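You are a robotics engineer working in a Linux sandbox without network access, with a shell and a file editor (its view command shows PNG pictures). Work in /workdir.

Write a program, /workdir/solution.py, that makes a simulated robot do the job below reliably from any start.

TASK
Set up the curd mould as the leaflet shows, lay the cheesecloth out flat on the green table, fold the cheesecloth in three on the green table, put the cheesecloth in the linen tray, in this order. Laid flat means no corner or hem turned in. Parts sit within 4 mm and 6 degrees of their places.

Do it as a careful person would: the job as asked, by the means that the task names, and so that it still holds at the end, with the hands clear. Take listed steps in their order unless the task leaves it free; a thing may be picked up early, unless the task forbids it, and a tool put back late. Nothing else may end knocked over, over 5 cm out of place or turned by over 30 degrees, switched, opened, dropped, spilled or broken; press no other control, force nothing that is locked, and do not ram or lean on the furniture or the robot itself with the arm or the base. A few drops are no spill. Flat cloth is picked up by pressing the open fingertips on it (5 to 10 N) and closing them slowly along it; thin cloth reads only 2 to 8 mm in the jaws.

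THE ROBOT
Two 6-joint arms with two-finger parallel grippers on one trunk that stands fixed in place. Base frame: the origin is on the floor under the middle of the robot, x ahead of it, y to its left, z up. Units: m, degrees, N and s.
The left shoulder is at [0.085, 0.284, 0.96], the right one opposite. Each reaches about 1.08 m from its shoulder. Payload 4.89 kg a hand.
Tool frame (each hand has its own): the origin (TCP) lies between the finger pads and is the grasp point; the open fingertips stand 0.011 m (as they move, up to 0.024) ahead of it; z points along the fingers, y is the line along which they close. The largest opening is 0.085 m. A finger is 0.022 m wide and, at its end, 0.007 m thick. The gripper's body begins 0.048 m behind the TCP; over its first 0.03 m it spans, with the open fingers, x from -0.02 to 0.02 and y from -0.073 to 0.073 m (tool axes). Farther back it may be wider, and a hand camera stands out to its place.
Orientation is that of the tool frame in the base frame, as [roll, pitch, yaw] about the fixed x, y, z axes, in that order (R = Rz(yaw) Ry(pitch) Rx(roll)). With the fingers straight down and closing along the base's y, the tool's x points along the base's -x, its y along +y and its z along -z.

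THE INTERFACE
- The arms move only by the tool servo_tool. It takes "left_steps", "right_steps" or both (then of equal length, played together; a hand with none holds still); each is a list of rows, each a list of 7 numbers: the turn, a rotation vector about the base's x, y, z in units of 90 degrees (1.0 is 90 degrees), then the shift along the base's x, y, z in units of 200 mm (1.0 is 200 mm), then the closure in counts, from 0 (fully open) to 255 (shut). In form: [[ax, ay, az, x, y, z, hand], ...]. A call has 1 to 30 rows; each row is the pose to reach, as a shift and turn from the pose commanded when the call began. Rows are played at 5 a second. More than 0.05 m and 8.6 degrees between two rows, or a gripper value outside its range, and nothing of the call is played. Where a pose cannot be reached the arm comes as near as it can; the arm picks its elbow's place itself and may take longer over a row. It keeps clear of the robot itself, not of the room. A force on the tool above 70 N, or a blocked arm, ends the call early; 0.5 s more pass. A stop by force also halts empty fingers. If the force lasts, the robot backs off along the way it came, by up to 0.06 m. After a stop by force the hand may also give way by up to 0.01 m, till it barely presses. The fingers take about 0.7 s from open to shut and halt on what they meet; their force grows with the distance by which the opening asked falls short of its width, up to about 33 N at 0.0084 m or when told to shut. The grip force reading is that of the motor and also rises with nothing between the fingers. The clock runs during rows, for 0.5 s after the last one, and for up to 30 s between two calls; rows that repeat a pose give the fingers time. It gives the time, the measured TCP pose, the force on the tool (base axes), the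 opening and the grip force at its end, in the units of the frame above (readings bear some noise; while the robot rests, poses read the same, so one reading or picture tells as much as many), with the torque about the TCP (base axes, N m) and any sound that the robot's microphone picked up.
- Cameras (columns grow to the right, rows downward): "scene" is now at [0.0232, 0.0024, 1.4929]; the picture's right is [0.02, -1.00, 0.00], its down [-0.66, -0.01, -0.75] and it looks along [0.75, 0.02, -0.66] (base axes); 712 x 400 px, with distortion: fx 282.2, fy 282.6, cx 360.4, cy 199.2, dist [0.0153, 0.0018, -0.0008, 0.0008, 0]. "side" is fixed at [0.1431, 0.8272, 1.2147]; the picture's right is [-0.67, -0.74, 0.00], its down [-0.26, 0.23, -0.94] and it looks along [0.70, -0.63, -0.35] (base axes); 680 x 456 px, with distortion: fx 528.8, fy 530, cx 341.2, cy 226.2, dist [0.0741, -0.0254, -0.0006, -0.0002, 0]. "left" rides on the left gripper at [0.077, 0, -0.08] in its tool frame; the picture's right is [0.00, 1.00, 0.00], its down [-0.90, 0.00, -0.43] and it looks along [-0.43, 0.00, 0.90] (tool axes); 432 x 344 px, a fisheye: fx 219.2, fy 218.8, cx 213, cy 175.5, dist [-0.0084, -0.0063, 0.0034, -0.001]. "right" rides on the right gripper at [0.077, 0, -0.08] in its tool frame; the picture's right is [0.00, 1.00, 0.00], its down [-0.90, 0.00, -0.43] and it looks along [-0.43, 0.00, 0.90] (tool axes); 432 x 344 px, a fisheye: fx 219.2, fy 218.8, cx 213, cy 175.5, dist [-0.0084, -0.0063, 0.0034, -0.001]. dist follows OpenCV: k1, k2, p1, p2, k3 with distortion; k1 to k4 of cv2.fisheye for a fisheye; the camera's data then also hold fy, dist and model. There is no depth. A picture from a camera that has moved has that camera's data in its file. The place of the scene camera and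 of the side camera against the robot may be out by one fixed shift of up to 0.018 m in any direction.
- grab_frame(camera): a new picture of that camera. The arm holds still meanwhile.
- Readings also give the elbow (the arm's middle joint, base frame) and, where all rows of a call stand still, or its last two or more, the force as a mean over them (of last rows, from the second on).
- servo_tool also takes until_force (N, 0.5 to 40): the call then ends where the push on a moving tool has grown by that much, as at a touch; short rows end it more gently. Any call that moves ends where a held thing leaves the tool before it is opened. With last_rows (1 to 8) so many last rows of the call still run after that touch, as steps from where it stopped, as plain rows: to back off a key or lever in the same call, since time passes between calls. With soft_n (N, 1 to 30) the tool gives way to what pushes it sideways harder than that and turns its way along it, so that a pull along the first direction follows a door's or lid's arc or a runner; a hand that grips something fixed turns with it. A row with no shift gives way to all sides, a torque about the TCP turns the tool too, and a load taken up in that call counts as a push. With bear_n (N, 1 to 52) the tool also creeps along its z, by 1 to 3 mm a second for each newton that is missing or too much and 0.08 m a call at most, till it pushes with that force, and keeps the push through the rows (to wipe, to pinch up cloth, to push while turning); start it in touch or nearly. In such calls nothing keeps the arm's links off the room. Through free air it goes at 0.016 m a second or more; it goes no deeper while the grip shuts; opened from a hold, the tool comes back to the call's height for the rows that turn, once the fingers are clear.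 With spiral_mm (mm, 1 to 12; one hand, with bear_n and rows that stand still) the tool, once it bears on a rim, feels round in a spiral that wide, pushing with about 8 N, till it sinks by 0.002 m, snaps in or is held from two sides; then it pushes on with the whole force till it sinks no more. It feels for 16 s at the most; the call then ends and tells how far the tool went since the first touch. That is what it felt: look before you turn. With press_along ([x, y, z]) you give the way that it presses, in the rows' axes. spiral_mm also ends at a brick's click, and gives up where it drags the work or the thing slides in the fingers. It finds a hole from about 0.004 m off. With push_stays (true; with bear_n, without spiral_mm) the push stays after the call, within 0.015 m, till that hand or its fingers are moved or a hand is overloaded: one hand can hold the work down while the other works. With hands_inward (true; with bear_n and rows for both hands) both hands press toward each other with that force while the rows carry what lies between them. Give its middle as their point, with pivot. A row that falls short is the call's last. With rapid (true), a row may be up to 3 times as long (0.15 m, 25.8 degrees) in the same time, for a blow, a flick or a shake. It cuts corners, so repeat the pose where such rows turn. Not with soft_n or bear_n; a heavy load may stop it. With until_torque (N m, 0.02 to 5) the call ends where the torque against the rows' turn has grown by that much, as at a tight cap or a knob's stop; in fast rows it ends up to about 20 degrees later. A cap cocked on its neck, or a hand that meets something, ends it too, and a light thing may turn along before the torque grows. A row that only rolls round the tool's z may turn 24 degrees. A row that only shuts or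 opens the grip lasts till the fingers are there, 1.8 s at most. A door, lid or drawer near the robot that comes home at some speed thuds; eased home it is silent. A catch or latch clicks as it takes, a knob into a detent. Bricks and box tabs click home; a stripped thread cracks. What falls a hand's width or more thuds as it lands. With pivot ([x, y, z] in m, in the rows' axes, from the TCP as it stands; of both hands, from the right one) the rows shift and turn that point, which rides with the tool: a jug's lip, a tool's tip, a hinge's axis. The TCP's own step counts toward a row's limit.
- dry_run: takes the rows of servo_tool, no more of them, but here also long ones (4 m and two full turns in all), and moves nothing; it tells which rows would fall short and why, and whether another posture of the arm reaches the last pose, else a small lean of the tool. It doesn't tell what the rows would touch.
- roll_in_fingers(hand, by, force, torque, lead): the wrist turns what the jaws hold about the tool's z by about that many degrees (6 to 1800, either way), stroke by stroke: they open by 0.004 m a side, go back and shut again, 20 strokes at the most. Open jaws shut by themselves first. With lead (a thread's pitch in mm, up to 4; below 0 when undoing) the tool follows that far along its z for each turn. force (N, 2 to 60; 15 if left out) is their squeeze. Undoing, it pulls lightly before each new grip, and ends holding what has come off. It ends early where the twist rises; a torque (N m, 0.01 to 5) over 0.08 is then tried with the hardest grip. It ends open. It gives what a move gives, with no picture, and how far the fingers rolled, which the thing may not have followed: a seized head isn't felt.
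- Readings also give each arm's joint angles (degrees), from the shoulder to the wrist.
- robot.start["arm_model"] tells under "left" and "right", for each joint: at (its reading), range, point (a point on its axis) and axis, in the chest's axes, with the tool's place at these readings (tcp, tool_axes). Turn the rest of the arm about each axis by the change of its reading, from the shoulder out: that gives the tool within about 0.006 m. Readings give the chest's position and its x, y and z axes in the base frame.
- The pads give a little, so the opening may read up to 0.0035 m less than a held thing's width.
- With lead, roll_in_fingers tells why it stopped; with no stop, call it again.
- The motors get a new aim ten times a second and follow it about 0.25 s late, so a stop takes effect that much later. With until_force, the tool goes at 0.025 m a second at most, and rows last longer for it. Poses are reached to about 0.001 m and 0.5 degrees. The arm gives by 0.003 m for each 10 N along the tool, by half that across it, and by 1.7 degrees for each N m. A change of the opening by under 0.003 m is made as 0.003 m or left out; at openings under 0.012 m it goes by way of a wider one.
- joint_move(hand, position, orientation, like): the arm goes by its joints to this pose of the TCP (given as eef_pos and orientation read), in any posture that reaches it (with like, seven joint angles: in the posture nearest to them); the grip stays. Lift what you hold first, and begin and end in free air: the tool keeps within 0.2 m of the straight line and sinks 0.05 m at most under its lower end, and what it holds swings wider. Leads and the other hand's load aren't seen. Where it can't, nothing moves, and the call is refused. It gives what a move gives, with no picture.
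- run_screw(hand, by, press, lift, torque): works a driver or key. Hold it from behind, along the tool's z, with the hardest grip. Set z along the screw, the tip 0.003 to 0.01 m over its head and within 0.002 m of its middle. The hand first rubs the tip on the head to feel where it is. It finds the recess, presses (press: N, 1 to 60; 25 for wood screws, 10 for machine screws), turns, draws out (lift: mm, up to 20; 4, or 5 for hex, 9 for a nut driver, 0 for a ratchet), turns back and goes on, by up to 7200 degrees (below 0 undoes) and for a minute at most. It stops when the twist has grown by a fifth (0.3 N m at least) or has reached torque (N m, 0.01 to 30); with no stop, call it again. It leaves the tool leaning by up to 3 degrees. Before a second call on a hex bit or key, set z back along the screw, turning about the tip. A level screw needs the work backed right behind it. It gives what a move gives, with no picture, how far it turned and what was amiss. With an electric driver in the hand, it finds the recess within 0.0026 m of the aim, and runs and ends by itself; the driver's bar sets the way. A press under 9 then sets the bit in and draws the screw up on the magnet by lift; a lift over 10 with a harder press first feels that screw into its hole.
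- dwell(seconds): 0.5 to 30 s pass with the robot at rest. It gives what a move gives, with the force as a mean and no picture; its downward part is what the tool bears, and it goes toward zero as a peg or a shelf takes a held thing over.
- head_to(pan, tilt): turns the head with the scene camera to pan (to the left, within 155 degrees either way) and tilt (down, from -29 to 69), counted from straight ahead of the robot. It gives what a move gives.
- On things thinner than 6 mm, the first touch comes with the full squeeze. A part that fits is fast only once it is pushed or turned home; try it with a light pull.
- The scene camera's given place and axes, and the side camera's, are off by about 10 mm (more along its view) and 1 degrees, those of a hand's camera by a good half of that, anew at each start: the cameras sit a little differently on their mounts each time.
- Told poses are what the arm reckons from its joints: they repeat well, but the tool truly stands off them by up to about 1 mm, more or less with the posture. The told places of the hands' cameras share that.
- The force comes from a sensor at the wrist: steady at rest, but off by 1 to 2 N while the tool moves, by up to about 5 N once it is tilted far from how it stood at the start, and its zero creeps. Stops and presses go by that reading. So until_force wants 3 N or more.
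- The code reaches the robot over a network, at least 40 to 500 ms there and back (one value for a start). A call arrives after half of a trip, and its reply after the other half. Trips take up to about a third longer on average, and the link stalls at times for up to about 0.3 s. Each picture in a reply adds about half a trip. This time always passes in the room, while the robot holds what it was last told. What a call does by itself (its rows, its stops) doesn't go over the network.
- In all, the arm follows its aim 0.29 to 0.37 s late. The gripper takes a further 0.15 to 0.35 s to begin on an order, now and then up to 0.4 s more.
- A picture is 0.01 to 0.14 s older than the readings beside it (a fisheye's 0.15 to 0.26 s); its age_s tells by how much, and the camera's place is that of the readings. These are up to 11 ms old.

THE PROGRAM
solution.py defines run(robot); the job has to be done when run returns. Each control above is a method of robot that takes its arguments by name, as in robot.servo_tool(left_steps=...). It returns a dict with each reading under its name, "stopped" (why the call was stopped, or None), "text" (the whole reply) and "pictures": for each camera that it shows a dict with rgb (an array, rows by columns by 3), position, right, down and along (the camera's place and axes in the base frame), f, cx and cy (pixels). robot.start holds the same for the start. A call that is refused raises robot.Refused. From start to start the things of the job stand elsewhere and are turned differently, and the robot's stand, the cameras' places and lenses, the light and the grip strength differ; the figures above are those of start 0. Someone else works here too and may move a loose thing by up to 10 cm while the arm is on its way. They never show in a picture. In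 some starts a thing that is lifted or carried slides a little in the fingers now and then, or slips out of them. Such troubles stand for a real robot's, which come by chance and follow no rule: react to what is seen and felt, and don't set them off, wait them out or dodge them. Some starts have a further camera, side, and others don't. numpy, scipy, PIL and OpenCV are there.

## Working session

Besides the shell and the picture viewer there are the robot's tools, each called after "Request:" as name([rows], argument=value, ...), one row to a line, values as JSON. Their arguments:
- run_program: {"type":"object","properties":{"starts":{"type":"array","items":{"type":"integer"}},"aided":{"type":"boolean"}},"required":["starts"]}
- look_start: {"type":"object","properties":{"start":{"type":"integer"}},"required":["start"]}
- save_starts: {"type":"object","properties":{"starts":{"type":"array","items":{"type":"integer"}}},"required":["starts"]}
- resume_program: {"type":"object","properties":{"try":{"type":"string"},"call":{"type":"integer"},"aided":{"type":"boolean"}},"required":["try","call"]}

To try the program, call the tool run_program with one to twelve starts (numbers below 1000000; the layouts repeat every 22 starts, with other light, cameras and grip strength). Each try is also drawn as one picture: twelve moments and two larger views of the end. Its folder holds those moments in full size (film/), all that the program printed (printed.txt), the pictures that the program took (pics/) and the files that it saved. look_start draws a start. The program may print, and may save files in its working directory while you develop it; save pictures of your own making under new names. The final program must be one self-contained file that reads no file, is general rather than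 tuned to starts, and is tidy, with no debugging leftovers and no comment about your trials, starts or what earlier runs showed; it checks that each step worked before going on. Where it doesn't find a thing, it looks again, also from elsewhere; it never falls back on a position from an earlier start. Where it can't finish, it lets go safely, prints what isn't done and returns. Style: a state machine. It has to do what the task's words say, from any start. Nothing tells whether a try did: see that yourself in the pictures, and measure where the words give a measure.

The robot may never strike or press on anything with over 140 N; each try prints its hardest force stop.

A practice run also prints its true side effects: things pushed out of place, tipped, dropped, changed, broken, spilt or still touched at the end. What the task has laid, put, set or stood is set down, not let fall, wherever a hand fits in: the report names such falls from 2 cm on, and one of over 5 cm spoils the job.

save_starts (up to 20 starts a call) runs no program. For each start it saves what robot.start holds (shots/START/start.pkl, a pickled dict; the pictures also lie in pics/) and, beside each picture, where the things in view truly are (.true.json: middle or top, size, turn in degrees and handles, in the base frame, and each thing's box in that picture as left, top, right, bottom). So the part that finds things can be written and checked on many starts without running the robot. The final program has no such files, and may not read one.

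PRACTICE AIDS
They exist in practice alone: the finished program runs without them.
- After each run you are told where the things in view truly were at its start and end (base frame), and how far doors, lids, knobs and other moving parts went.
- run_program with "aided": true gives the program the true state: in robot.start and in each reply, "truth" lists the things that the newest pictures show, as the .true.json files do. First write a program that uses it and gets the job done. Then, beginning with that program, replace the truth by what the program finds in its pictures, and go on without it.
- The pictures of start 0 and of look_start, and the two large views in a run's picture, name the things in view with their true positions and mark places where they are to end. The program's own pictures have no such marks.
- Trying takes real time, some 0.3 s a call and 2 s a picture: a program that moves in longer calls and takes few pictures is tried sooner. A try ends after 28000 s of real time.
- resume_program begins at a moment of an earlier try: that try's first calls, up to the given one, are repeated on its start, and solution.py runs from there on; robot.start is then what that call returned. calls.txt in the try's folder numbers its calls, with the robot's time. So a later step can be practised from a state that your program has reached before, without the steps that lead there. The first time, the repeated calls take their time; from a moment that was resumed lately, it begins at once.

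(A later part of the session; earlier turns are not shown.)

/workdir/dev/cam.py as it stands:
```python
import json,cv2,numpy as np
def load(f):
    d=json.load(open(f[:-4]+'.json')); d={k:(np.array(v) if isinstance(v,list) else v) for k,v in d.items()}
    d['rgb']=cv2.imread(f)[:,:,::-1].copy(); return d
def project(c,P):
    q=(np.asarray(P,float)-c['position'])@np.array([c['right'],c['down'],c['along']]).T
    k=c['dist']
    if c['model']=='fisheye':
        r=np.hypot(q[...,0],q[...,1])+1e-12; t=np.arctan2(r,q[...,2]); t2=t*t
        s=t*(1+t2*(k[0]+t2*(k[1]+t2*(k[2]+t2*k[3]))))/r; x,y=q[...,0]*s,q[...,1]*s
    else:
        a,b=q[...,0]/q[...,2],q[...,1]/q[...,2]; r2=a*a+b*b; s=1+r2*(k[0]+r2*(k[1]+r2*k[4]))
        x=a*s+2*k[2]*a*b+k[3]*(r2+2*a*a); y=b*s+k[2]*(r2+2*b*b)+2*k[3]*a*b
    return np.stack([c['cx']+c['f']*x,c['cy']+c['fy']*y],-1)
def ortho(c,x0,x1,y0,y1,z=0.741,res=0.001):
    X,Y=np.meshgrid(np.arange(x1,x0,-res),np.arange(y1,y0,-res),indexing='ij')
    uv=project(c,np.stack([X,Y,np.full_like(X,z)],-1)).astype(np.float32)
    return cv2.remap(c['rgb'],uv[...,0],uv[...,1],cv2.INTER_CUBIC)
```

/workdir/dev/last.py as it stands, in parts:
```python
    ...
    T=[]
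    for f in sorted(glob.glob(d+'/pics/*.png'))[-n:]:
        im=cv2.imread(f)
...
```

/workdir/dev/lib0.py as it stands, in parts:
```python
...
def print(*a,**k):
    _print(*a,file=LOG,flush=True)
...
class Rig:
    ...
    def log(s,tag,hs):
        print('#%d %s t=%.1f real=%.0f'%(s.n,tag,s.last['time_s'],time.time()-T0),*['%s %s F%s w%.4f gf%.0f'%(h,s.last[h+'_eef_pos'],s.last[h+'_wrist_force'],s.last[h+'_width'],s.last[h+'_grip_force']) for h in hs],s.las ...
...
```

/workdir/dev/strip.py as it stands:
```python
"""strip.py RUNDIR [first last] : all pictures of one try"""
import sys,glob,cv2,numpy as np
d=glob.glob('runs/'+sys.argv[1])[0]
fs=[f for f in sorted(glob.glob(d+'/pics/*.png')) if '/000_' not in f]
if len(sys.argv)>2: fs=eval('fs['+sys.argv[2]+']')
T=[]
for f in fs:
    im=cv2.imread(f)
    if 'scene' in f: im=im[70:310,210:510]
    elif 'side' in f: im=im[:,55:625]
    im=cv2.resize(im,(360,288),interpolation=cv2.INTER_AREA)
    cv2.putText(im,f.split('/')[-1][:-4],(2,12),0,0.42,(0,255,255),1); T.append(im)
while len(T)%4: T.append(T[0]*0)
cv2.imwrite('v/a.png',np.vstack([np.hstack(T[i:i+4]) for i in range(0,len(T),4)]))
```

```bash
cd /workdir; cut -c1-260 runs/020_start0/log.txt; python dev/strip.py '020_start0' '-11:'; tail -1 runs/020_start0/calls.txt
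```

```text
#1 pic left 104_left.png ([[0.915, -0.044, 0.759], [0.904, -0.127, 0.741], [0.596, -0.129, 0.741], [0.614, -0.041, 0.743]], 0.34, 0.769)
#2 play t=127.7 real=12 left [0.6448, -0.0575, 0.7655] F[0.1, -0.1, 1.1] w0.0548 gf0 right [0.8652, -0.0545, 0.7657] F[-0.2, -0.2, 0.2] w0.0455 gf0 
#3 play t=129.0 real=19 left [0.6445, -0.058, 0.7615] F[-1.7, -0.1, 7.1] w0.0555 gf1 right [0.8654, -0.0541, 0.7638] F[-1.8, 0.0, 7.5] w0.0460 gf1 
#4 pic left 107_left.png ([[0.915, -0.044, 0.759], [0.904, -0.127, 0.741], [0.596, -0.129, 0.741], [0.612, -0.04, 0.745]], 0.34, 0.763)
#5 pic right 108_right.png ([[0.915, -0.044, 0.759], [0.904, -0.127, 0.741], [0.596, -0.129, 0.741], [0.612, -0.04, 0.745]], 0.34, 0.763)
#6 play t=137.4 real=85 left [0.6453, -0.0587, 0.7661] F[1.3, -2.1, 7.3] w0.0025 gf8 right [0.8658, -0.0541, 0.7663] F[-1.0, -0.1, 7.0] w0.0025 gf22 
#7 pic left 112_left.png ([[0.912, -0.05, 0.779], [0.905, -0.121, 0.741], [0.595, -0.112, 0.741], [0.618, -0.056, 0.748]], 0.31, 0.779)
#8 pic right 113_right.png ([[0.912, -0.05, 0.779], [0.905, -0.121, 0.741], [0.595, -0.112, 0.741], [0.618, -0.056, 0.748]], 0.31, 0.779)
#9 play t=140.1 real=105 left [0.6443, -0.1057, 0.8869] F[0.2, -0.3, 0.1] w0.0025 gf8 right [0.8644, -0.1051, 0.8863] F[0.1, 0.1, -0.2] w0.0025 gf21 
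#10 pic side 115_side.png ([[0.911, -0.103, 0.899], [0.906, -0.082, 0.772], [0.633, -0.106, 0.741], [0.617, -0.103, 0.868]], 0.25, 0.9)
#11 pic scene 116_scene.png ([[0.911, -0.102, 0.899], [0.907, -0.086, 0.771], [0.633, -0.106, 0.741], [0.617, -0.103, 0.868]], 0.25, 0.9)
#12 play t=143.5 real=127 left [0.6952, -0.3335, 0.8403] F[2.8, -1.0, -1.4] w0.0025 gf8 right [0.9149, -0.3296, 0.8408] F[-0.1, 0.1, 0.4] w0.0025 gf22 
#13 pic side 118_side.png ([[0.962, -0.327, 0.852], [0.958, -0.318, 0.747], [0.735, -0.174, 0.778], [0.673, -0.338, 0.816]], 0.41, 0.853)
#14 play t=147.0 real=152 left [0.6946, -0.257, 0.7818] F[2.4, -1.6, -1.6] w0.0025 gf9 right [0.9151, -0.2543, 0.7809] F[0.0, -0.4, 0.5] w0.0025 gf21 
#15 pic side 120_side.png ([[0.962, -0.25, 0.793], [0.952, -0.312, 0.747], [0.737, -0.171, 0.776], [0.673, -0.262, 0.758]], 0.31, 0.797)
#16 play t=149.1 real=168 left [0.6946, -0.2366, 0.8515] F[1.9, -1.4, -1.6] w0.0495 gf0 right [0.9149, -0.2339, 0.8509] F[0.0, -0.1, 0.3] w0.0493 gf0 
#17 play t=152.2 real=174 left [0.5999, 0.2003, 1.0006] F[0.0, 0.4, 0.4] w0.0853 gf0 right [0.8704, -0.3004, 0.97] F[-0.5, -0.1, 0.3] w0.0853 gf0 
#18 pic right 124_right.png ([[0.964, -0.226, 0.747], [0.952, -0.313, 0.747], [0.738, -0.171, 0.777], [0.679, -0.268, 0.747]], 0.35, 0.794)
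#19 pic side 125_side.png ([[0.964, -0.226, 0.747], [0.952, -0.313, 0.747], [0.738, -0.171, 0.777], [0.679, -0.268, 0.747]], 0.35, 0.794)
95 152.6 s grab_frame
```

View /workdir/v/a.png

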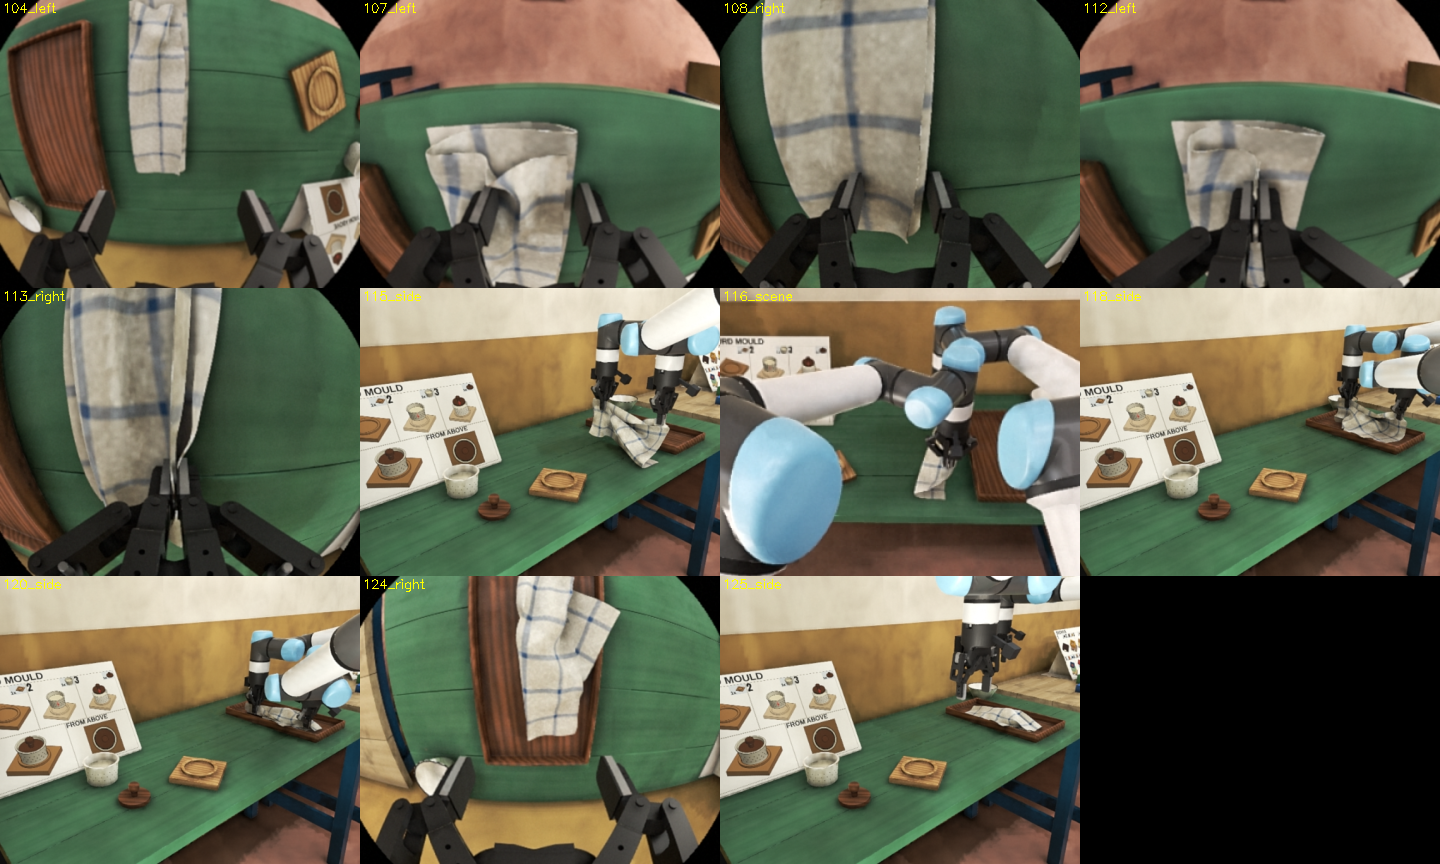

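```bash
cd /workdir; python - <<'EOF'
import sys; sys.path.insert(0,'dev')
from cam import *
import glob,json
T=[]
for d in sorted(glob.glob('runs/004_start*'),key=lambda d:int(d.split('start')[1])):
    f=sorted(glob.glob(d+'/pics/*.png'))[-1]; c=load(f)
    y=c['position'][1]; y+=-0.2 if 'left' in f else 0.2
    im=ortho(c,0.54,1.0,y-0.23,y+0.23,res=0.46/360)[:360,:360,::-1].copy()
    cv2.putText(im,d[5:],(2,12),0,0.45,(0,255,255),1); T.append(im)
cv2.imwrite('v/a.png',np.vstack([np.hstack(T[i:i+4]) for i in range(0,12,4)]))
print(json.load(open(f[:-4]+'.json')))
EOF
```

```text
{'position': [0.7234, -0.3057, 1.08], 'right': [-0.001, 1.0, -0.001], 'down': [0.9029, 0.0013, 0.4298], 'along': [0.4298, -0.0004, -0.9029], 'f': 219.2, 'cx': 213.0, 'cy': 175.5, 'fy': 218.8, 'dist': [-0.0084, -0.0063, 0.0034, -0.001], 'model': 'fisheye', 'age_s': 0.183}
```

View /workdir/v/a.png

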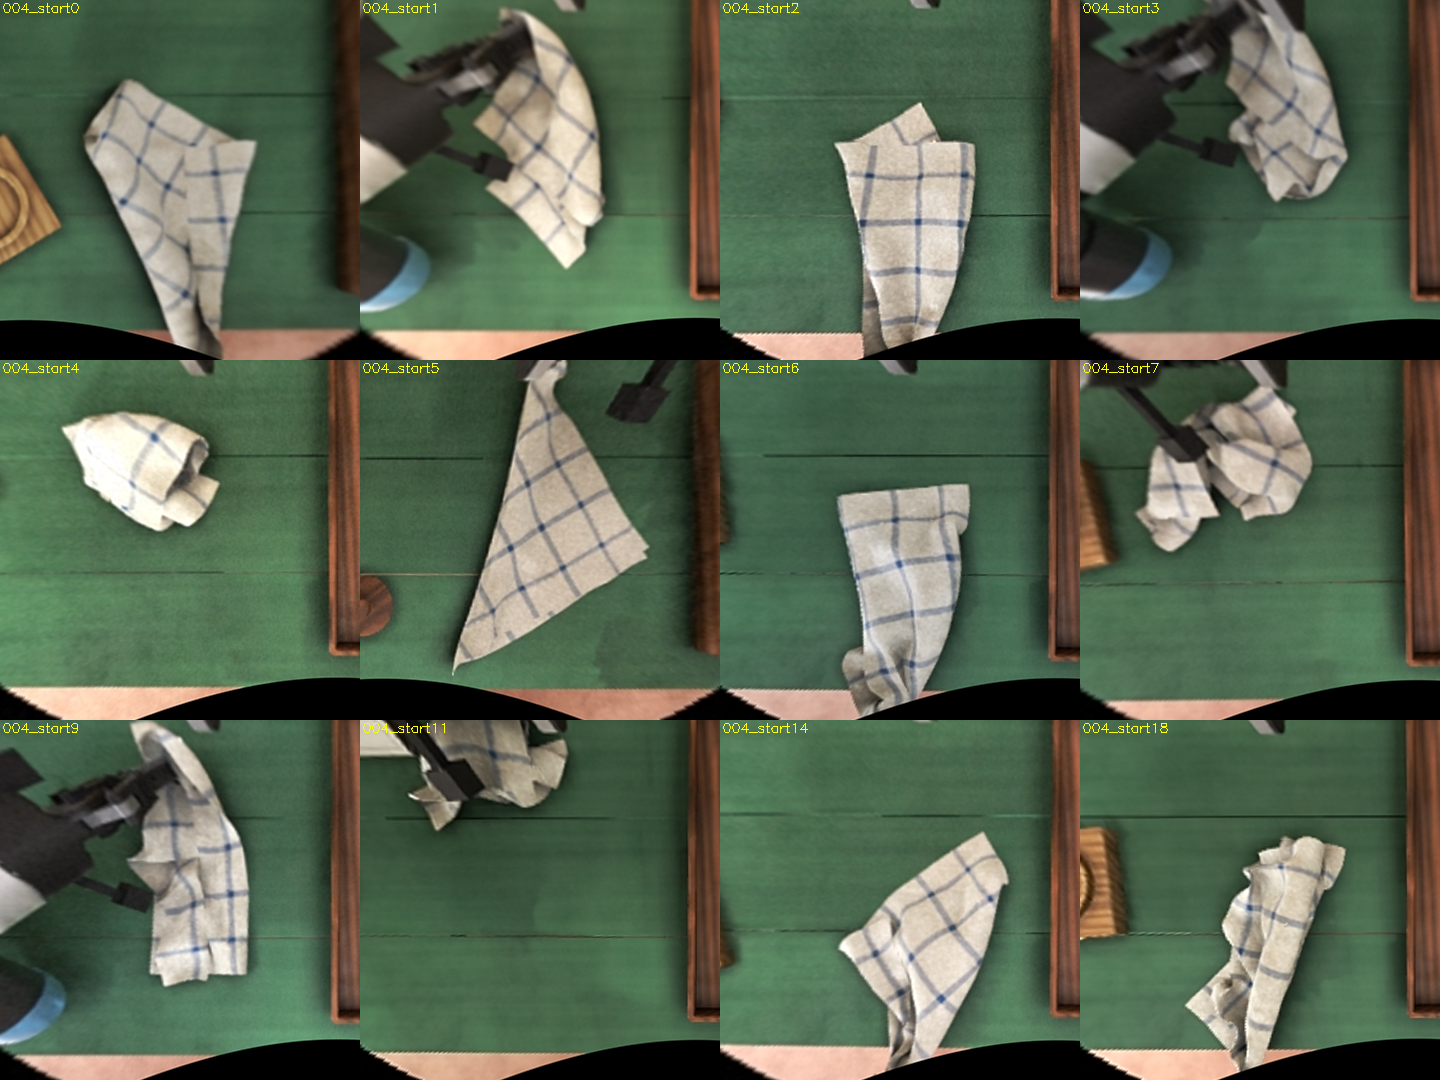

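```bash
mkdir -p /workdir/dev/src; cd /workdir; ls runs/008_start0/pics | grep png | tr '\n' ' '; head -c 1500 runs/008_start3/log.txt; python - <<'EOF'
import sys; sys.path.insert(0,'dev')
from cam import *
import glob
R=[]
for s in (3,8):
    fs=[f for f in sorted(glob.glob(f'runs/008_start{s}/pics/*.png')) if '/000_' not in f][1:9]
    R.append(np.hstack([cv2.resize(cv2.imread(f),(360,288)) for f in fs[0::2]]))
    R.append(np.hstack([cv2.resize(cv2.imread(f),(360,288)) for f in fs[1::2]]))
cv2.imwrite('v/a.png',np.vstack(R[:3]))
EOF
```

```text
000_left.png 000_right.png 000_scene.png 000_side.png 002_scene.png 004_left.png 005_right.png 008_left.png 009_right.png 011_left.png 012_right.png 015_left.png 016_right.png 020_left.png 022_left.png 025_left.png 027_left.png 028_side.png 030_left.png 034_left.png 038_left.png 040_left.png 044_left.png 046_left.png 047_side.png 049_left.png 053_left.png 056_left.png 057_side.png #1 play t=2.1 real=5 left [0.5998, 0.4503, 1.1001] F[-0.5, -0.4, -0.8] w0.0853 gf0 right [0.5998, -0.4502, 1.1] F[0.3, 0.1, 0.4] w0.0853 gf0 
#2 pic scene 002_scene.png ([[0.822, -0.033, 0.746], [0.853, -0.125, 0.741], [0.807, -0.036, 0.767], [0.928, 0.02, 0.741]], 0.18, 0.816)
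[('draining board', [0.822, 0.184, 0.753], 0, [0.74, 0.766]), ('white curd mould', [0.838, 0.501, 0.769], 0, [0.74, 0.798]), ('wooden follower', [0.851, 0.351, 0.762], 0, [0.74, 0.785])]
#3 play t=4.3 real=10 left [0.7403, 0.2798, 0.9697] F[-0.3, 0.5, -0.1] w0.0853 gf0 right [0.7401, -0.1995, 0.9695] F[0.0, -0.2, -0.1] w0.0853 gf0 
#4 pic left 004_left.png ([[0.822, -0.033, 0.746], [0.853, -0.125, 0.741], [0.807, -0.036, 0.767], [0.928, 0.02, 0.741]], 0.18, 0.816)
[('draining board', [0.822, 0.184, 0.753], 0, [0.74, 0.766]), ('white curd mould', [0.838, 0.501, 0.769], 0, [0.74, 0.798]), ('wooden follower', [0.851, 0.351, 0.762], 0, [0.74, 0.785])]
#5 pic right 005_right.png ([[0.822, -0.033, 0.746], [0.853, -0.125, 0.741], [0.807, -0.036, 0.767], [0.928, 0.02, 0.741]], 0.18, 0.816)
[('draining board', [0.822, 0.184, 0.753], 0, [0.74, 0.766]), ('white curd mould', [0.838, 0.501, 0.769], 0, [0.74, 0.798]), ('wooden follower', [0.851, 0.351, 0.762], 0, [0.74, 0.785])]
#6 play t=6.9 real=17 left [0.7001, 0.2502, 0.9306] F[-0.4, 0.9, 0.1] w0.0853 gf0 right [0.7005, -0.2306, 0.9307] F[0.2, -0.1, 0.2] w0.0853 gf0 
#7 pic left 007_left.png ([[0.822, -0.033, 0.746], [0.853, -0.125, 0.741], [0.807, -0.036, 0.767
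```

View /workdir/v/a.png

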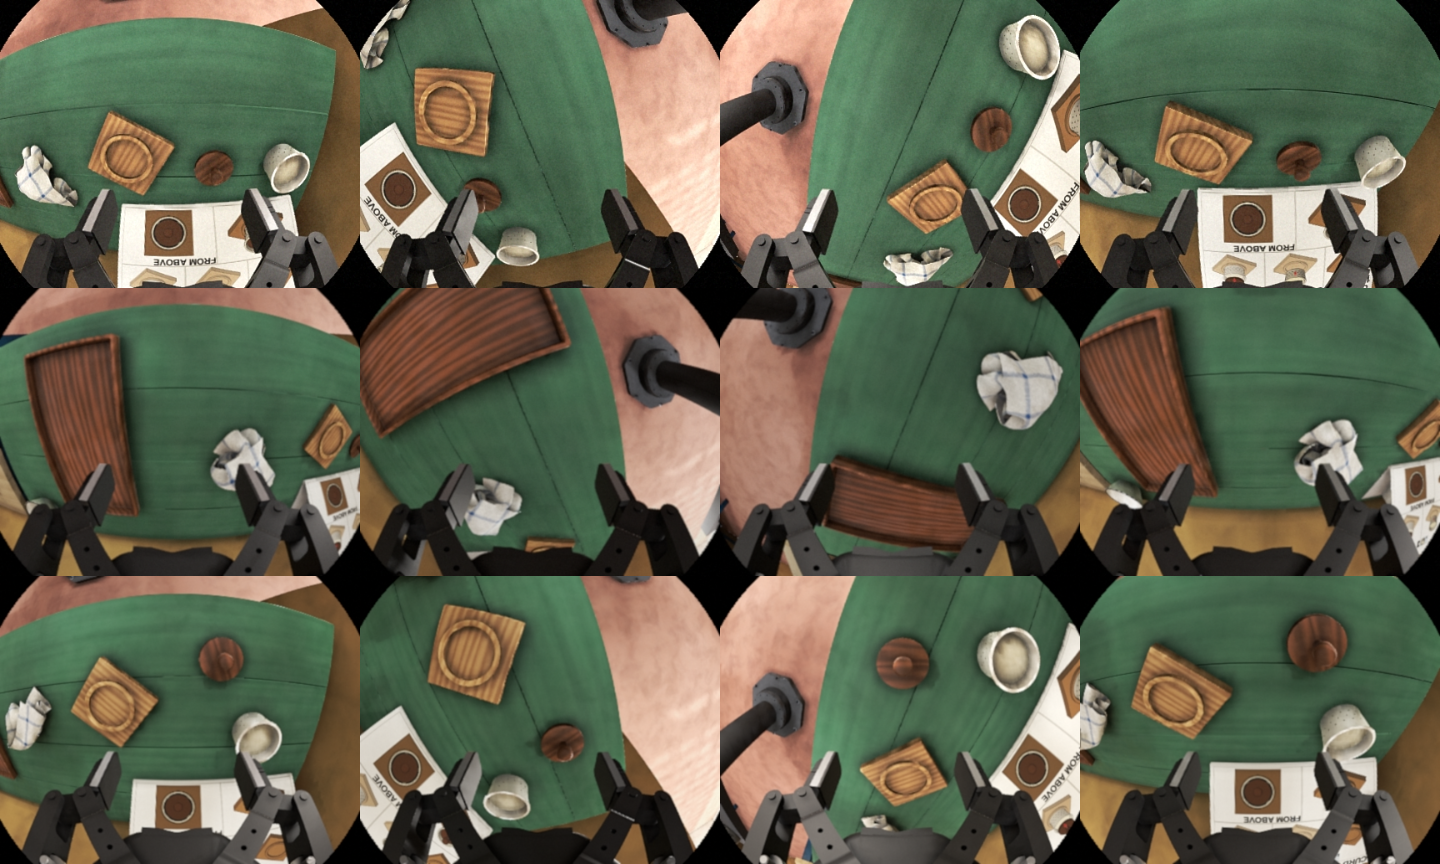

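```bash
cd /workdir; cat > dev/src/b1_camera.py <<'EOF'
# ---------------------------------------------------------------- cameras

MOUNT = np.array([0.077, 0.0, -0.08])      # a hand camera's nominal place in the tool frame


class View:
    """One picture of a hand camera (a fisheye), with the mount's error taken out."""

    def __init__(self, picture, mount_error=np.zeros(6)):
        self.picture = picture
        self.rgb = np.asarray(picture['rgb'])
        self.focal = np.array([picture['f'], picture['fy']])
        self.middle = np.array([picture['cx'], picture['cy']])
        self.dist = np.array(picture['dist'], float)
        told = Rot.from_matrix(np.array([picture[k] for k in ('right', 'down', 'along')]).T)
        self.place = np.array(picture['position']) + told.apply(mount_error[3:])
        self.axes = (told * Rot.from_rotvec(mount_error[:3])).as_matrix()

    def project(self, points):
        """Base-frame points to pixels."""
        q = (np.asarray(points, float) - self.place) @ self.axes
        r = np.hypot(q[..., 0], q[..., 1]) + 1e-12
        angle = np.arctan2(r, q[..., 2])
        bent = angle * np.polyval([*self.dist[::-1], 1.0], angle ** 2)
        return self.middle + self.focal * q[..., :2] * (bent / r)[..., None]

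    def rays(self, pixels):
        """Pixels to unit directions in the base frame."""
        q = (np.asarray(pixels, float) - self.middle) / self.focal
        bent = np.hypot(q[..., 0], q[..., 1]) + 1e-12
        angle = bent
        for _ in range(6):
            angle = bent / np.polyval([*self.dist[::-1], 1.0], angle ** 2)
        local = np.concatenate([q * (np.sin(angle) / bent)[..., None], np.cos(angle)[..., None]], -1)
        return local @ self.axes.T

    def on_level(self, pixels, z):
        """Where these pixels' rays meet the level z."""
        rays = self.rays(pixels)
        return self.place + rays * ((z - self.place[2]) / rays[..., 2])[..., None]

    def clear(self, pixels):
        """Which pixels show the room, and not the rim of the lens or the hand's own open fingers."""
        u, v = np.moveaxis((pixels - self.middle) / self.focal, -1, 0)
        rows, columns = self.rgb.shape[:2]
        inside = (pixels > 2).all(-1) & (pixels < [columns - 3, rows - 3]).all(-1) & (np.hypot(u, v) < 0.98)
        return inside & ((v < 0.06) | ((np.abs(u) < 0.24) & (v < 0.42)))

    def sample(self, points):
        """The colours at base-frame points (an array of rows by columns by 3), and which are in view."""
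        pixels = self.project(points).astype(np.float32)
        colours = cv2.remap(self.rgb.astype(np.float32), pixels, None, cv2.INTER_CUBIC)
        return np.maximum(colours, 1.0), self.clear(pixels)


class Chart:
    """A level grid seen from above: rows run along x, columns along y."""

    def __init__(self, x0, x1, y0, y1, z, step):
        self.origin, self.z, self.step = np.array([x0, y0]), z, step
        x, y = np.meshgrid(np.arange(x0, x1, step), np.arange(y0, y1, step), indexing='ij')
        self.points = np.dstack([x, y, np.full_like(x, z)])
        self.xy = self.points[..., :2]

    def place(self, pixels):
        """(column, row) to (x, y)."""
        return self.origin + np.asarray(pixels, float)[..., ::-1] * self.step

    def read(self, layer, xy):
        """A layer's values at places (x, y)."""
        at = np.moveaxis((np.asarray(xy, float) - self.origin) / self.step, -1, 0)
        return ndimage.map_coordinates(np.asarray(layer, np.float32), at, order=1, mode='nearest')


def texture(view, chart):
    """The chart's grey levels with the local contrast evened out, and where they are in view."""
    colours, seen = view.sample(chart.points)
    grey = np.log(colours[..., 0] + 0.3 * colours[..., 1] + 10)
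    detail = cv2.GaussianBlur(grey, (0, 0), 1.0) - cv2.GaussianBlur(grey, (0, 0), 8)
    return np.clip(128 + 250 * detail, 0, 255).astype(np.uint8), ndimage.binary_erosion(seen, iterations=8)


def matches(first, second, chart):
    """Pixels of two views that show the same points."""
    (one, seen_one), (two, seen_two) = texture(first, chart), texture(second, chart)
    spots = cv2.goodFeaturesToTrack(one, 300, 0.02, 6, mask=(seen_one & seen_two).astype(np.uint8), blockSize=7)
    if spots is None:
        return np.zeros((0, 2)), np.zeros((0, 2))
    flow = dict(winSize=(15, 15), maxLevel=2)
    there, found, unlike = cv2.calcOpticalFlowPyrLK(one, two, spots, None, **flow)
    back = cv2.calcOpticalFlowPyrLK(two, one, there, None, **flow)[0]
    good = (found[:, 0] > 0) & (np.linalg.norm(back - spots, axis=2)[:, 0] < 0.3) & (unlike[:, 0] < 22)
    return [view.project(np.c_[chart.place(at[good, 0]), np.full(good.sum(), chart.z)])
            for view, at in ((first, spots), (second, there))]


def fit_mount(pictures, chart):
    """How the camera truly sits on its mount: the turn and shift that make matching rays meet."""
    error = np.zeros(6)
    pairs = list(itertools.combinations(range(len(pictures)), 2))
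    for _ in range(2):
        views = [View(p, error) for p in pictures]
        found = [matches(views[i], views[j], chart) for i, j in pairs]

        def gaps(guess):
            views = [View(p, guess) for p in pictures]
            out = []
            for (i, j), (here, there) in zip(pairs, found):
                a, b = views[i].rays(here), views[j].rays(there)
                base = unit(views[j].place - views[i].place)
                spread = np.hypot(np.linalg.norm(np.cross(base, a), axis=1), np.linalg.norm(np.cross(base, b), axis=1))
                out.append(np.cross(a, b) @ base / spread / 0.0012)
            return np.concatenate(out + [guess[:3] / 0.012, guess[3:] / 0.005])

        for scale in (6.0, 2.0, 1.0):
            error = least_squares(gaps, error, loss='cauchy', f_scale=scale, x_scale=0.01).x
    return error, int((np.abs(gaps(error)) < 1.5).sum())
EOF
cat > dev/src/a0_head.py <<'EOF'
import itertools

import cv2
import numpy as np
from scipy import ndimage
from scipy.optimize import least_squares
from scipy.spatial.transform import Rotation as Rot


def unit(vector):
    vector = np.asarray(vector, float)
    return vector / (np.linalg.norm(vector, axis=-1, keepdims=True) + 1e-12)


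EOF
cat > dev/t_cal.py <<'EOF'
import sys,glob,time; sys.path.insert(0,'dev')
from cam import load
exec(open('dev/src/a0_head.py').read()+open('dev/src/b1_camera.py').read())
np.set_printoptions(precision=2,suppress=True)
import pickle
out={}
for s in (0,2,3,8,9,12):
    fs=[f for f in sorted(glob.glob(f'runs/008_start{s}/pics/*.png')) if '/000_' not in f][1:9]
    for h,ff in (('left',fs[0::2]),('right',fs[1::2])):
        P=[load(f) for f in ff]; y=P[0]['position'][1]
        ch=Chart(0.5,1.1,y-0.35,y+0.35,0.755,0.0015); t=time.time()
        e,n=fit_mount(P,ch); out[s,h]=e
        print(s,h,n,np.degrees(e[:3]),e[3:]*1000,'%.1fs'%(time.time()-t))
        for k in range(4):
            e2,n=fit_mount(P[:k]+P[k+1:],ch); print('     -',k,n,np.degrees(e2[:3]),e2[3:]*1000) if s in(3,8) else 0
pickle.dump(out,open('v/cal.pkl','wb'))
EOF
python dev/t_cal.py
```

```text
0 left 116 [ 0.13 -0.11  0.55] [ 2.12 -3.35  1.46] 2.3s
0 right 63 [-0.87  0.13  0.55] [ 0.95 -2.42 -1.03] 2.2s
2 left 81 [0.01 0.06 0.03] [ -1.54   0.98 -17.48] 2.1s
2 right 32 [ 0.15 -0.69  0.32] [8.33 0.3  4.19] 2.3s
3 left 52 [-0.05 -2.46  0.61] [12.53 -4.16 -0.66] 1.9s
     - 0 39 [-0.44 -0.19  0.32] [ 1.08 -1.95  0.96]
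     - 1 48 [-0.5  -1.65  2.93] [ 4.42 -9.35 -2.71]
     - 2 40 [-0.88 -1.81  2.26] [ 4.98 -6.47  6.69]
     - 3 29 [-0.02  0.25 -0.26] [-1.37 -1.79 -0.8 ]
3 right 30 [-0.14 -0.06  0.18] [ 3.27  3.08 -3.77] 2.2s
     - 0 18 [0.05 0.19 0.34] [ 1.71  4.45 -3.25]
     - 1 19 [-0.34 -0.14  0.36] [ 2.83  1.87 -6.46]
     - 2 25 [-0.09 -0.3   0.41] [ 5.1   3.61 -6.47]
     - 3 20 [-0.29 -0.07 -0.08] [3.47 0.39 0.18]
8 left 109 [-1.46 -0.44 -0.49] [  2.18  -4.78 -13.6 ] 2.0s
     - 0 40 [-1.34 -0.79 -0.17] [  3.62  -3.11 -13.49]
     - 1 68 [-1.57 -0.59 -0.32] [  2.53  -6.08 -15.19]
     - 2 69 [-1.26 -0.29  0.1 ] [  0.65  -2.22 -12.6 ]
     - 3 52 [-1.65 -0.88  0.37] [  4.15 -11.93  -0.81]
8 right 69 [ 0.13  0.14 -0.15] [-2.69 -0.47 -1.08] 2.2s
     - 0 29 [0.15 0.13 0.04] [-2.53  3.27  0.82]
     - 1 45 [0.27 0.22 0.  ] [-3.07  0.05 -0.51]
     - 2 47 [0.1  0.12 0.02] [-2.95 -0.62 -0.58]
     - 3 34 [ 0.36 -0.05 -0.16] [-1.9   0.34  0.13]
9 left 109 [ 0.06 -0.36 -0.65] [-3.13  0.75  2.92] 2.2s
9 right 46 [-0.26 -0.39  0.19] [ 5.97 -1.98  6.81] 2.3s
12 left 84 [-0.06  0.25 -1.06] [-7.83  6.19  1.35] 2.1s
12 right 47 [-0.95  0.23  0.55] [ 2.02  5.17 -2.93] 2.2s
```

```bash
cd /workdir; python - <<'EOF'
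import sys; sys.path.insert(0,'dev')
from cam import *
import glob,json
T=json.load(open(glob.glob('shots/3/pics/*scene*.true.json')[0])); print(T if len(str(T))<3000 else str(T)[:3000])
for n in range(20):
    o=[]
    for h in('left','right'):
        im=cv2.imread(glob.glob(f'shots/{n}/pics/*{h}.png')[0])[:,:,::-1].astype(float)+1
        r=im[...,0]/im[...,1]; b=im[...,2]/im[...,1]
        m=(r<0.8)&(b<0.9)&(im[...,1]>30)
        w=(im.min(2)>130)&(r<1.12)&(b>0.8)
        o.append('%s n%6d rg %.2f(%.2f) bg %.2f(%.2f) G %3.0f | white rg %.2f bg %.2f'%(h,m.sum(),np.median(r[m]),r[m].std(),np.median(b[m]),b[m].std(),np.median(im[...,1][m]),np.median(r[w]) if w.any() else 0,np.median(b[w]) if w.any() else 0))
    print(n,*o)
R=[]
for s in (0,3,9):
    fs=[f for f in sorted(glob.glob(f'runs/008_start{s}/pics/*left.png')) if '/000_' not in f]
    R.append(np.hstack([cv2.resize(cv2.imread(fs[i]),(360,288)) for i in (4,8,10,-1)]))
cv2.imwrite('v/a.png',np.vstack(R))
EOF
```

```text
{'time_s': 0.0, 'things': [{'name': 'draining board', 'centre': [0.822, 0.184, 0.753], 'size': [0.132, 0.132, 0.026], 'yaw': 149.0, 'tilt': 0, 'foot_top_z': [0.74, 0.766], 'box': [274, 180, 321, 214]}, {'name': 'white curd mould', 'centre': [0.838, 0.501, 0.769], 'size': [0.094, 0.094, 0.058], 'yaw': 128.0, 'tilt': 0, 'foot_top_z': [0.74, 0.798], 'box': [198, 179, 228, 205]}, {'name': 'wooden follower', 'centre': [0.851, 0.351, 0.762], 'size': [0.077, 0.077, 0.045], 'yaw': 136.0, 'tilt': 0, 'foot_top_z': [0.74, 0.785], 'box': [246, 185, 266, 201]}, {'name': 'cheesecloth', 'centre': [0.88, -0.06, 0.767], 'corners': [[0.918, 0.032, 0.744], [0.806, -0.096, 0.748], [0.89, -0.128, 0.766], [0.97, 0.016, 0.751]], 'top_z': 0.816, 'own_corners': [[0.822, -0.033, 0.746], [0.853, -0.125, 0.741], [0.807, -0.036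, 0.767], [0.928, 0.02, 0.741]], 'lies_open': 0.18, 'box': [336, 169, 376, 199]}, {'name': 'green table', 'top': [0.875, -0.05, 0.74], 'size': [1.34, 0.59], 'yaw': -90.0}, {'name': 'cheese tray', 'top': [0.825, -0.4, 0.746], 'size': [0.194, 0.384], 'yaw': -90.0}, {'name': 'leaflet', 'centre': [1.043, 0.362, 0.873], 'size': [0.42, 0.193, 0.265], 'yaw': -89.0, 'tilt': 0, 'foot_top_z': [0.74, 1.005], 'box': [199, 103, 312, 181]}]}
0 left n 49799 rg 0.67(0.02) bg 0.72(0.01) G  94 | white rg 1.03 bg 0.95 right n 40807 rg 0.67(0.03) bg 0.71(0.02) G 108 | white rg 1.02 bg 0.93
1 left n 36984 rg 0.66(0.03) bg 0.73(0.02) G 114 | white rg 1.01 bg 0.96 right n 40252 rg 0.69(0.02) bg 0.69(0.01) G 114 | white rg 1.05 bg 0.91
2 left n 45851 rg 0.67(0.02) bg 0.75(0.02) G  99 | white rg 1.02 bg 0.96 right n 44027 rg 0.68(0.03) bg 0.75(0.02) G 101 | white rg 1.03 bg 0.95
3 left n 52419 rg 0.68(0.02) bg 0.74(0.02) G 114 | white rg 1.02 bg 0.95 right n 36291 rg 0.66(0.03) bg 0.73(0.02) G 100 | white rg 1.02 bg 0.96
4 left n 34875 rg 0.66(0.03) bg 0.72(0.02) G 112 | white rg 1.02 bg 0.95 right n 41812 rg 0.69(0.03) bg 0.70(0.02) G 106 | white rg 1.04 bg 0.92
5 left n 34726 rg 0.69(0.03) bg 0.71(0.02) G 110 | white rg 1.06 bg 0.93 right n 44042 rg 0.66(0.02) bg 0.74(0.02) G 111 | white rg 1.00 bg 0.96
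6 left n 32371 rg 0.65(0.03) bg 0.75(0.02) G  99 | white rg 1.01 bg 0.97 right n 41539 rg 0.66(0.03) bg 0.77(0.02) G 105 | white rg 1.01 bg 0.98
7 left n 43995 rg 0.67(0.02) bg 0.77(0.02) G 102 | white rg 1.00 bg 0.97 right n 37820 rg 0.70(0.03) bg 0.73(0.02) G  99 | white rg 1.05 bg 0.94
8 left n 25865 rg 0.67(0.03) bg 0.72(0.02) G 102 | white rg 1.03 bg 0.96 right n 40968 rg 0.70(0.03) bg 0.73(0.02) G 102 | white rg 1.04 bg 0.96
9 left n 37292 rg 0.68(0.02) bg 0.76(0.01) G  99 | white rg 1.03 bg 0.96 right n 43989 rg 0.68(0.02) bg 0.76(0.02) G 110 | white rg 1.02 bg 0.97
10 left n 44312 rg 0.63(0.03) bg 0.76(0.02) G  98 | white rg 0.98 bg 0.98 right n 52131 rg 0.66(0.03) bg 0.74(0.02) G 108 | white rg 1.02 bg 0.96
11 left n 13441 rg 0.68(0.03) bg 0.72(0.02) G  90 | white rg 1.00 bg 1.00 right n 44813 rg 0.68(0.02) bg 0.70(0.02) G  87 | white rg 1.03 bg 0.92
12 left n 39028 rg 0.67(0.02) bg 0.75(0.01) G  95 | white rg 1.03 bg 0.97 right n 36160 rg 0.66(0.03) bg 0.75(0.02) G 123 | white rg 1.01 bg 0.97
13 left n 11706 rg 0.71(0.03) bg 0.70(0.02) G  95 | white rg 1.03 bg 0.96 right n 49914 rg 0.64(0.02) bg 0.76(0.02) G 109 | white rg 0.97 bg 0.98
14 left n 32907 rg 0.67(0.03) bg 0.74(0.02) G 105 | white rg 1.02 bg 0.96 right n 38838 rg 0.68(0.03) bg 0.73(0.02) G 118 | white rg 1.03 bg 0.95
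15 left n 13306 rg 0.67(0.03) bg 0.74(0.02) G 110 | white rg 1.00 bg 0.99 right n 54172 rg 0.69(0.02) bg 0.70(0.02) G 104 | white rg 1.05 bg 0.92
16 left n 29686 rg 0.67(0.03) bg 0.75(0.02) G 110 | white rg 1.00 bg 0.96 right n 35743 rg 0.68(0.03) bg 0.75(0.02) G 100 | white rg 1.02 bg 0.95
17 left n 36126 rg 0.68(0.03) bg 0.77(0.02) G 107 | white rg 1.03 bg 0.98 right n 35639 rg 0.65(0.03) bg 0.77(0.02) G 119 | white rg 1.01 bg 0.99
18 left n 12583 rg 0.70(0.03) bg 0.73(0.02) G  83 | white rg 1.01 bg 1.00 right n 55813 rg 0.69(0.02) bg 0.73(0.02) G 113 | white rg 1.03 bg 0.94
19 left n 43285 rg 0.64(0.03) bg 0.77(0.02) G 103 | white rg 0.98 bg 0.98 right n 46326 rg 0.66(0.02) bg 0.74(0.02) G  96 | white rg 1.01 bg 0.96
```

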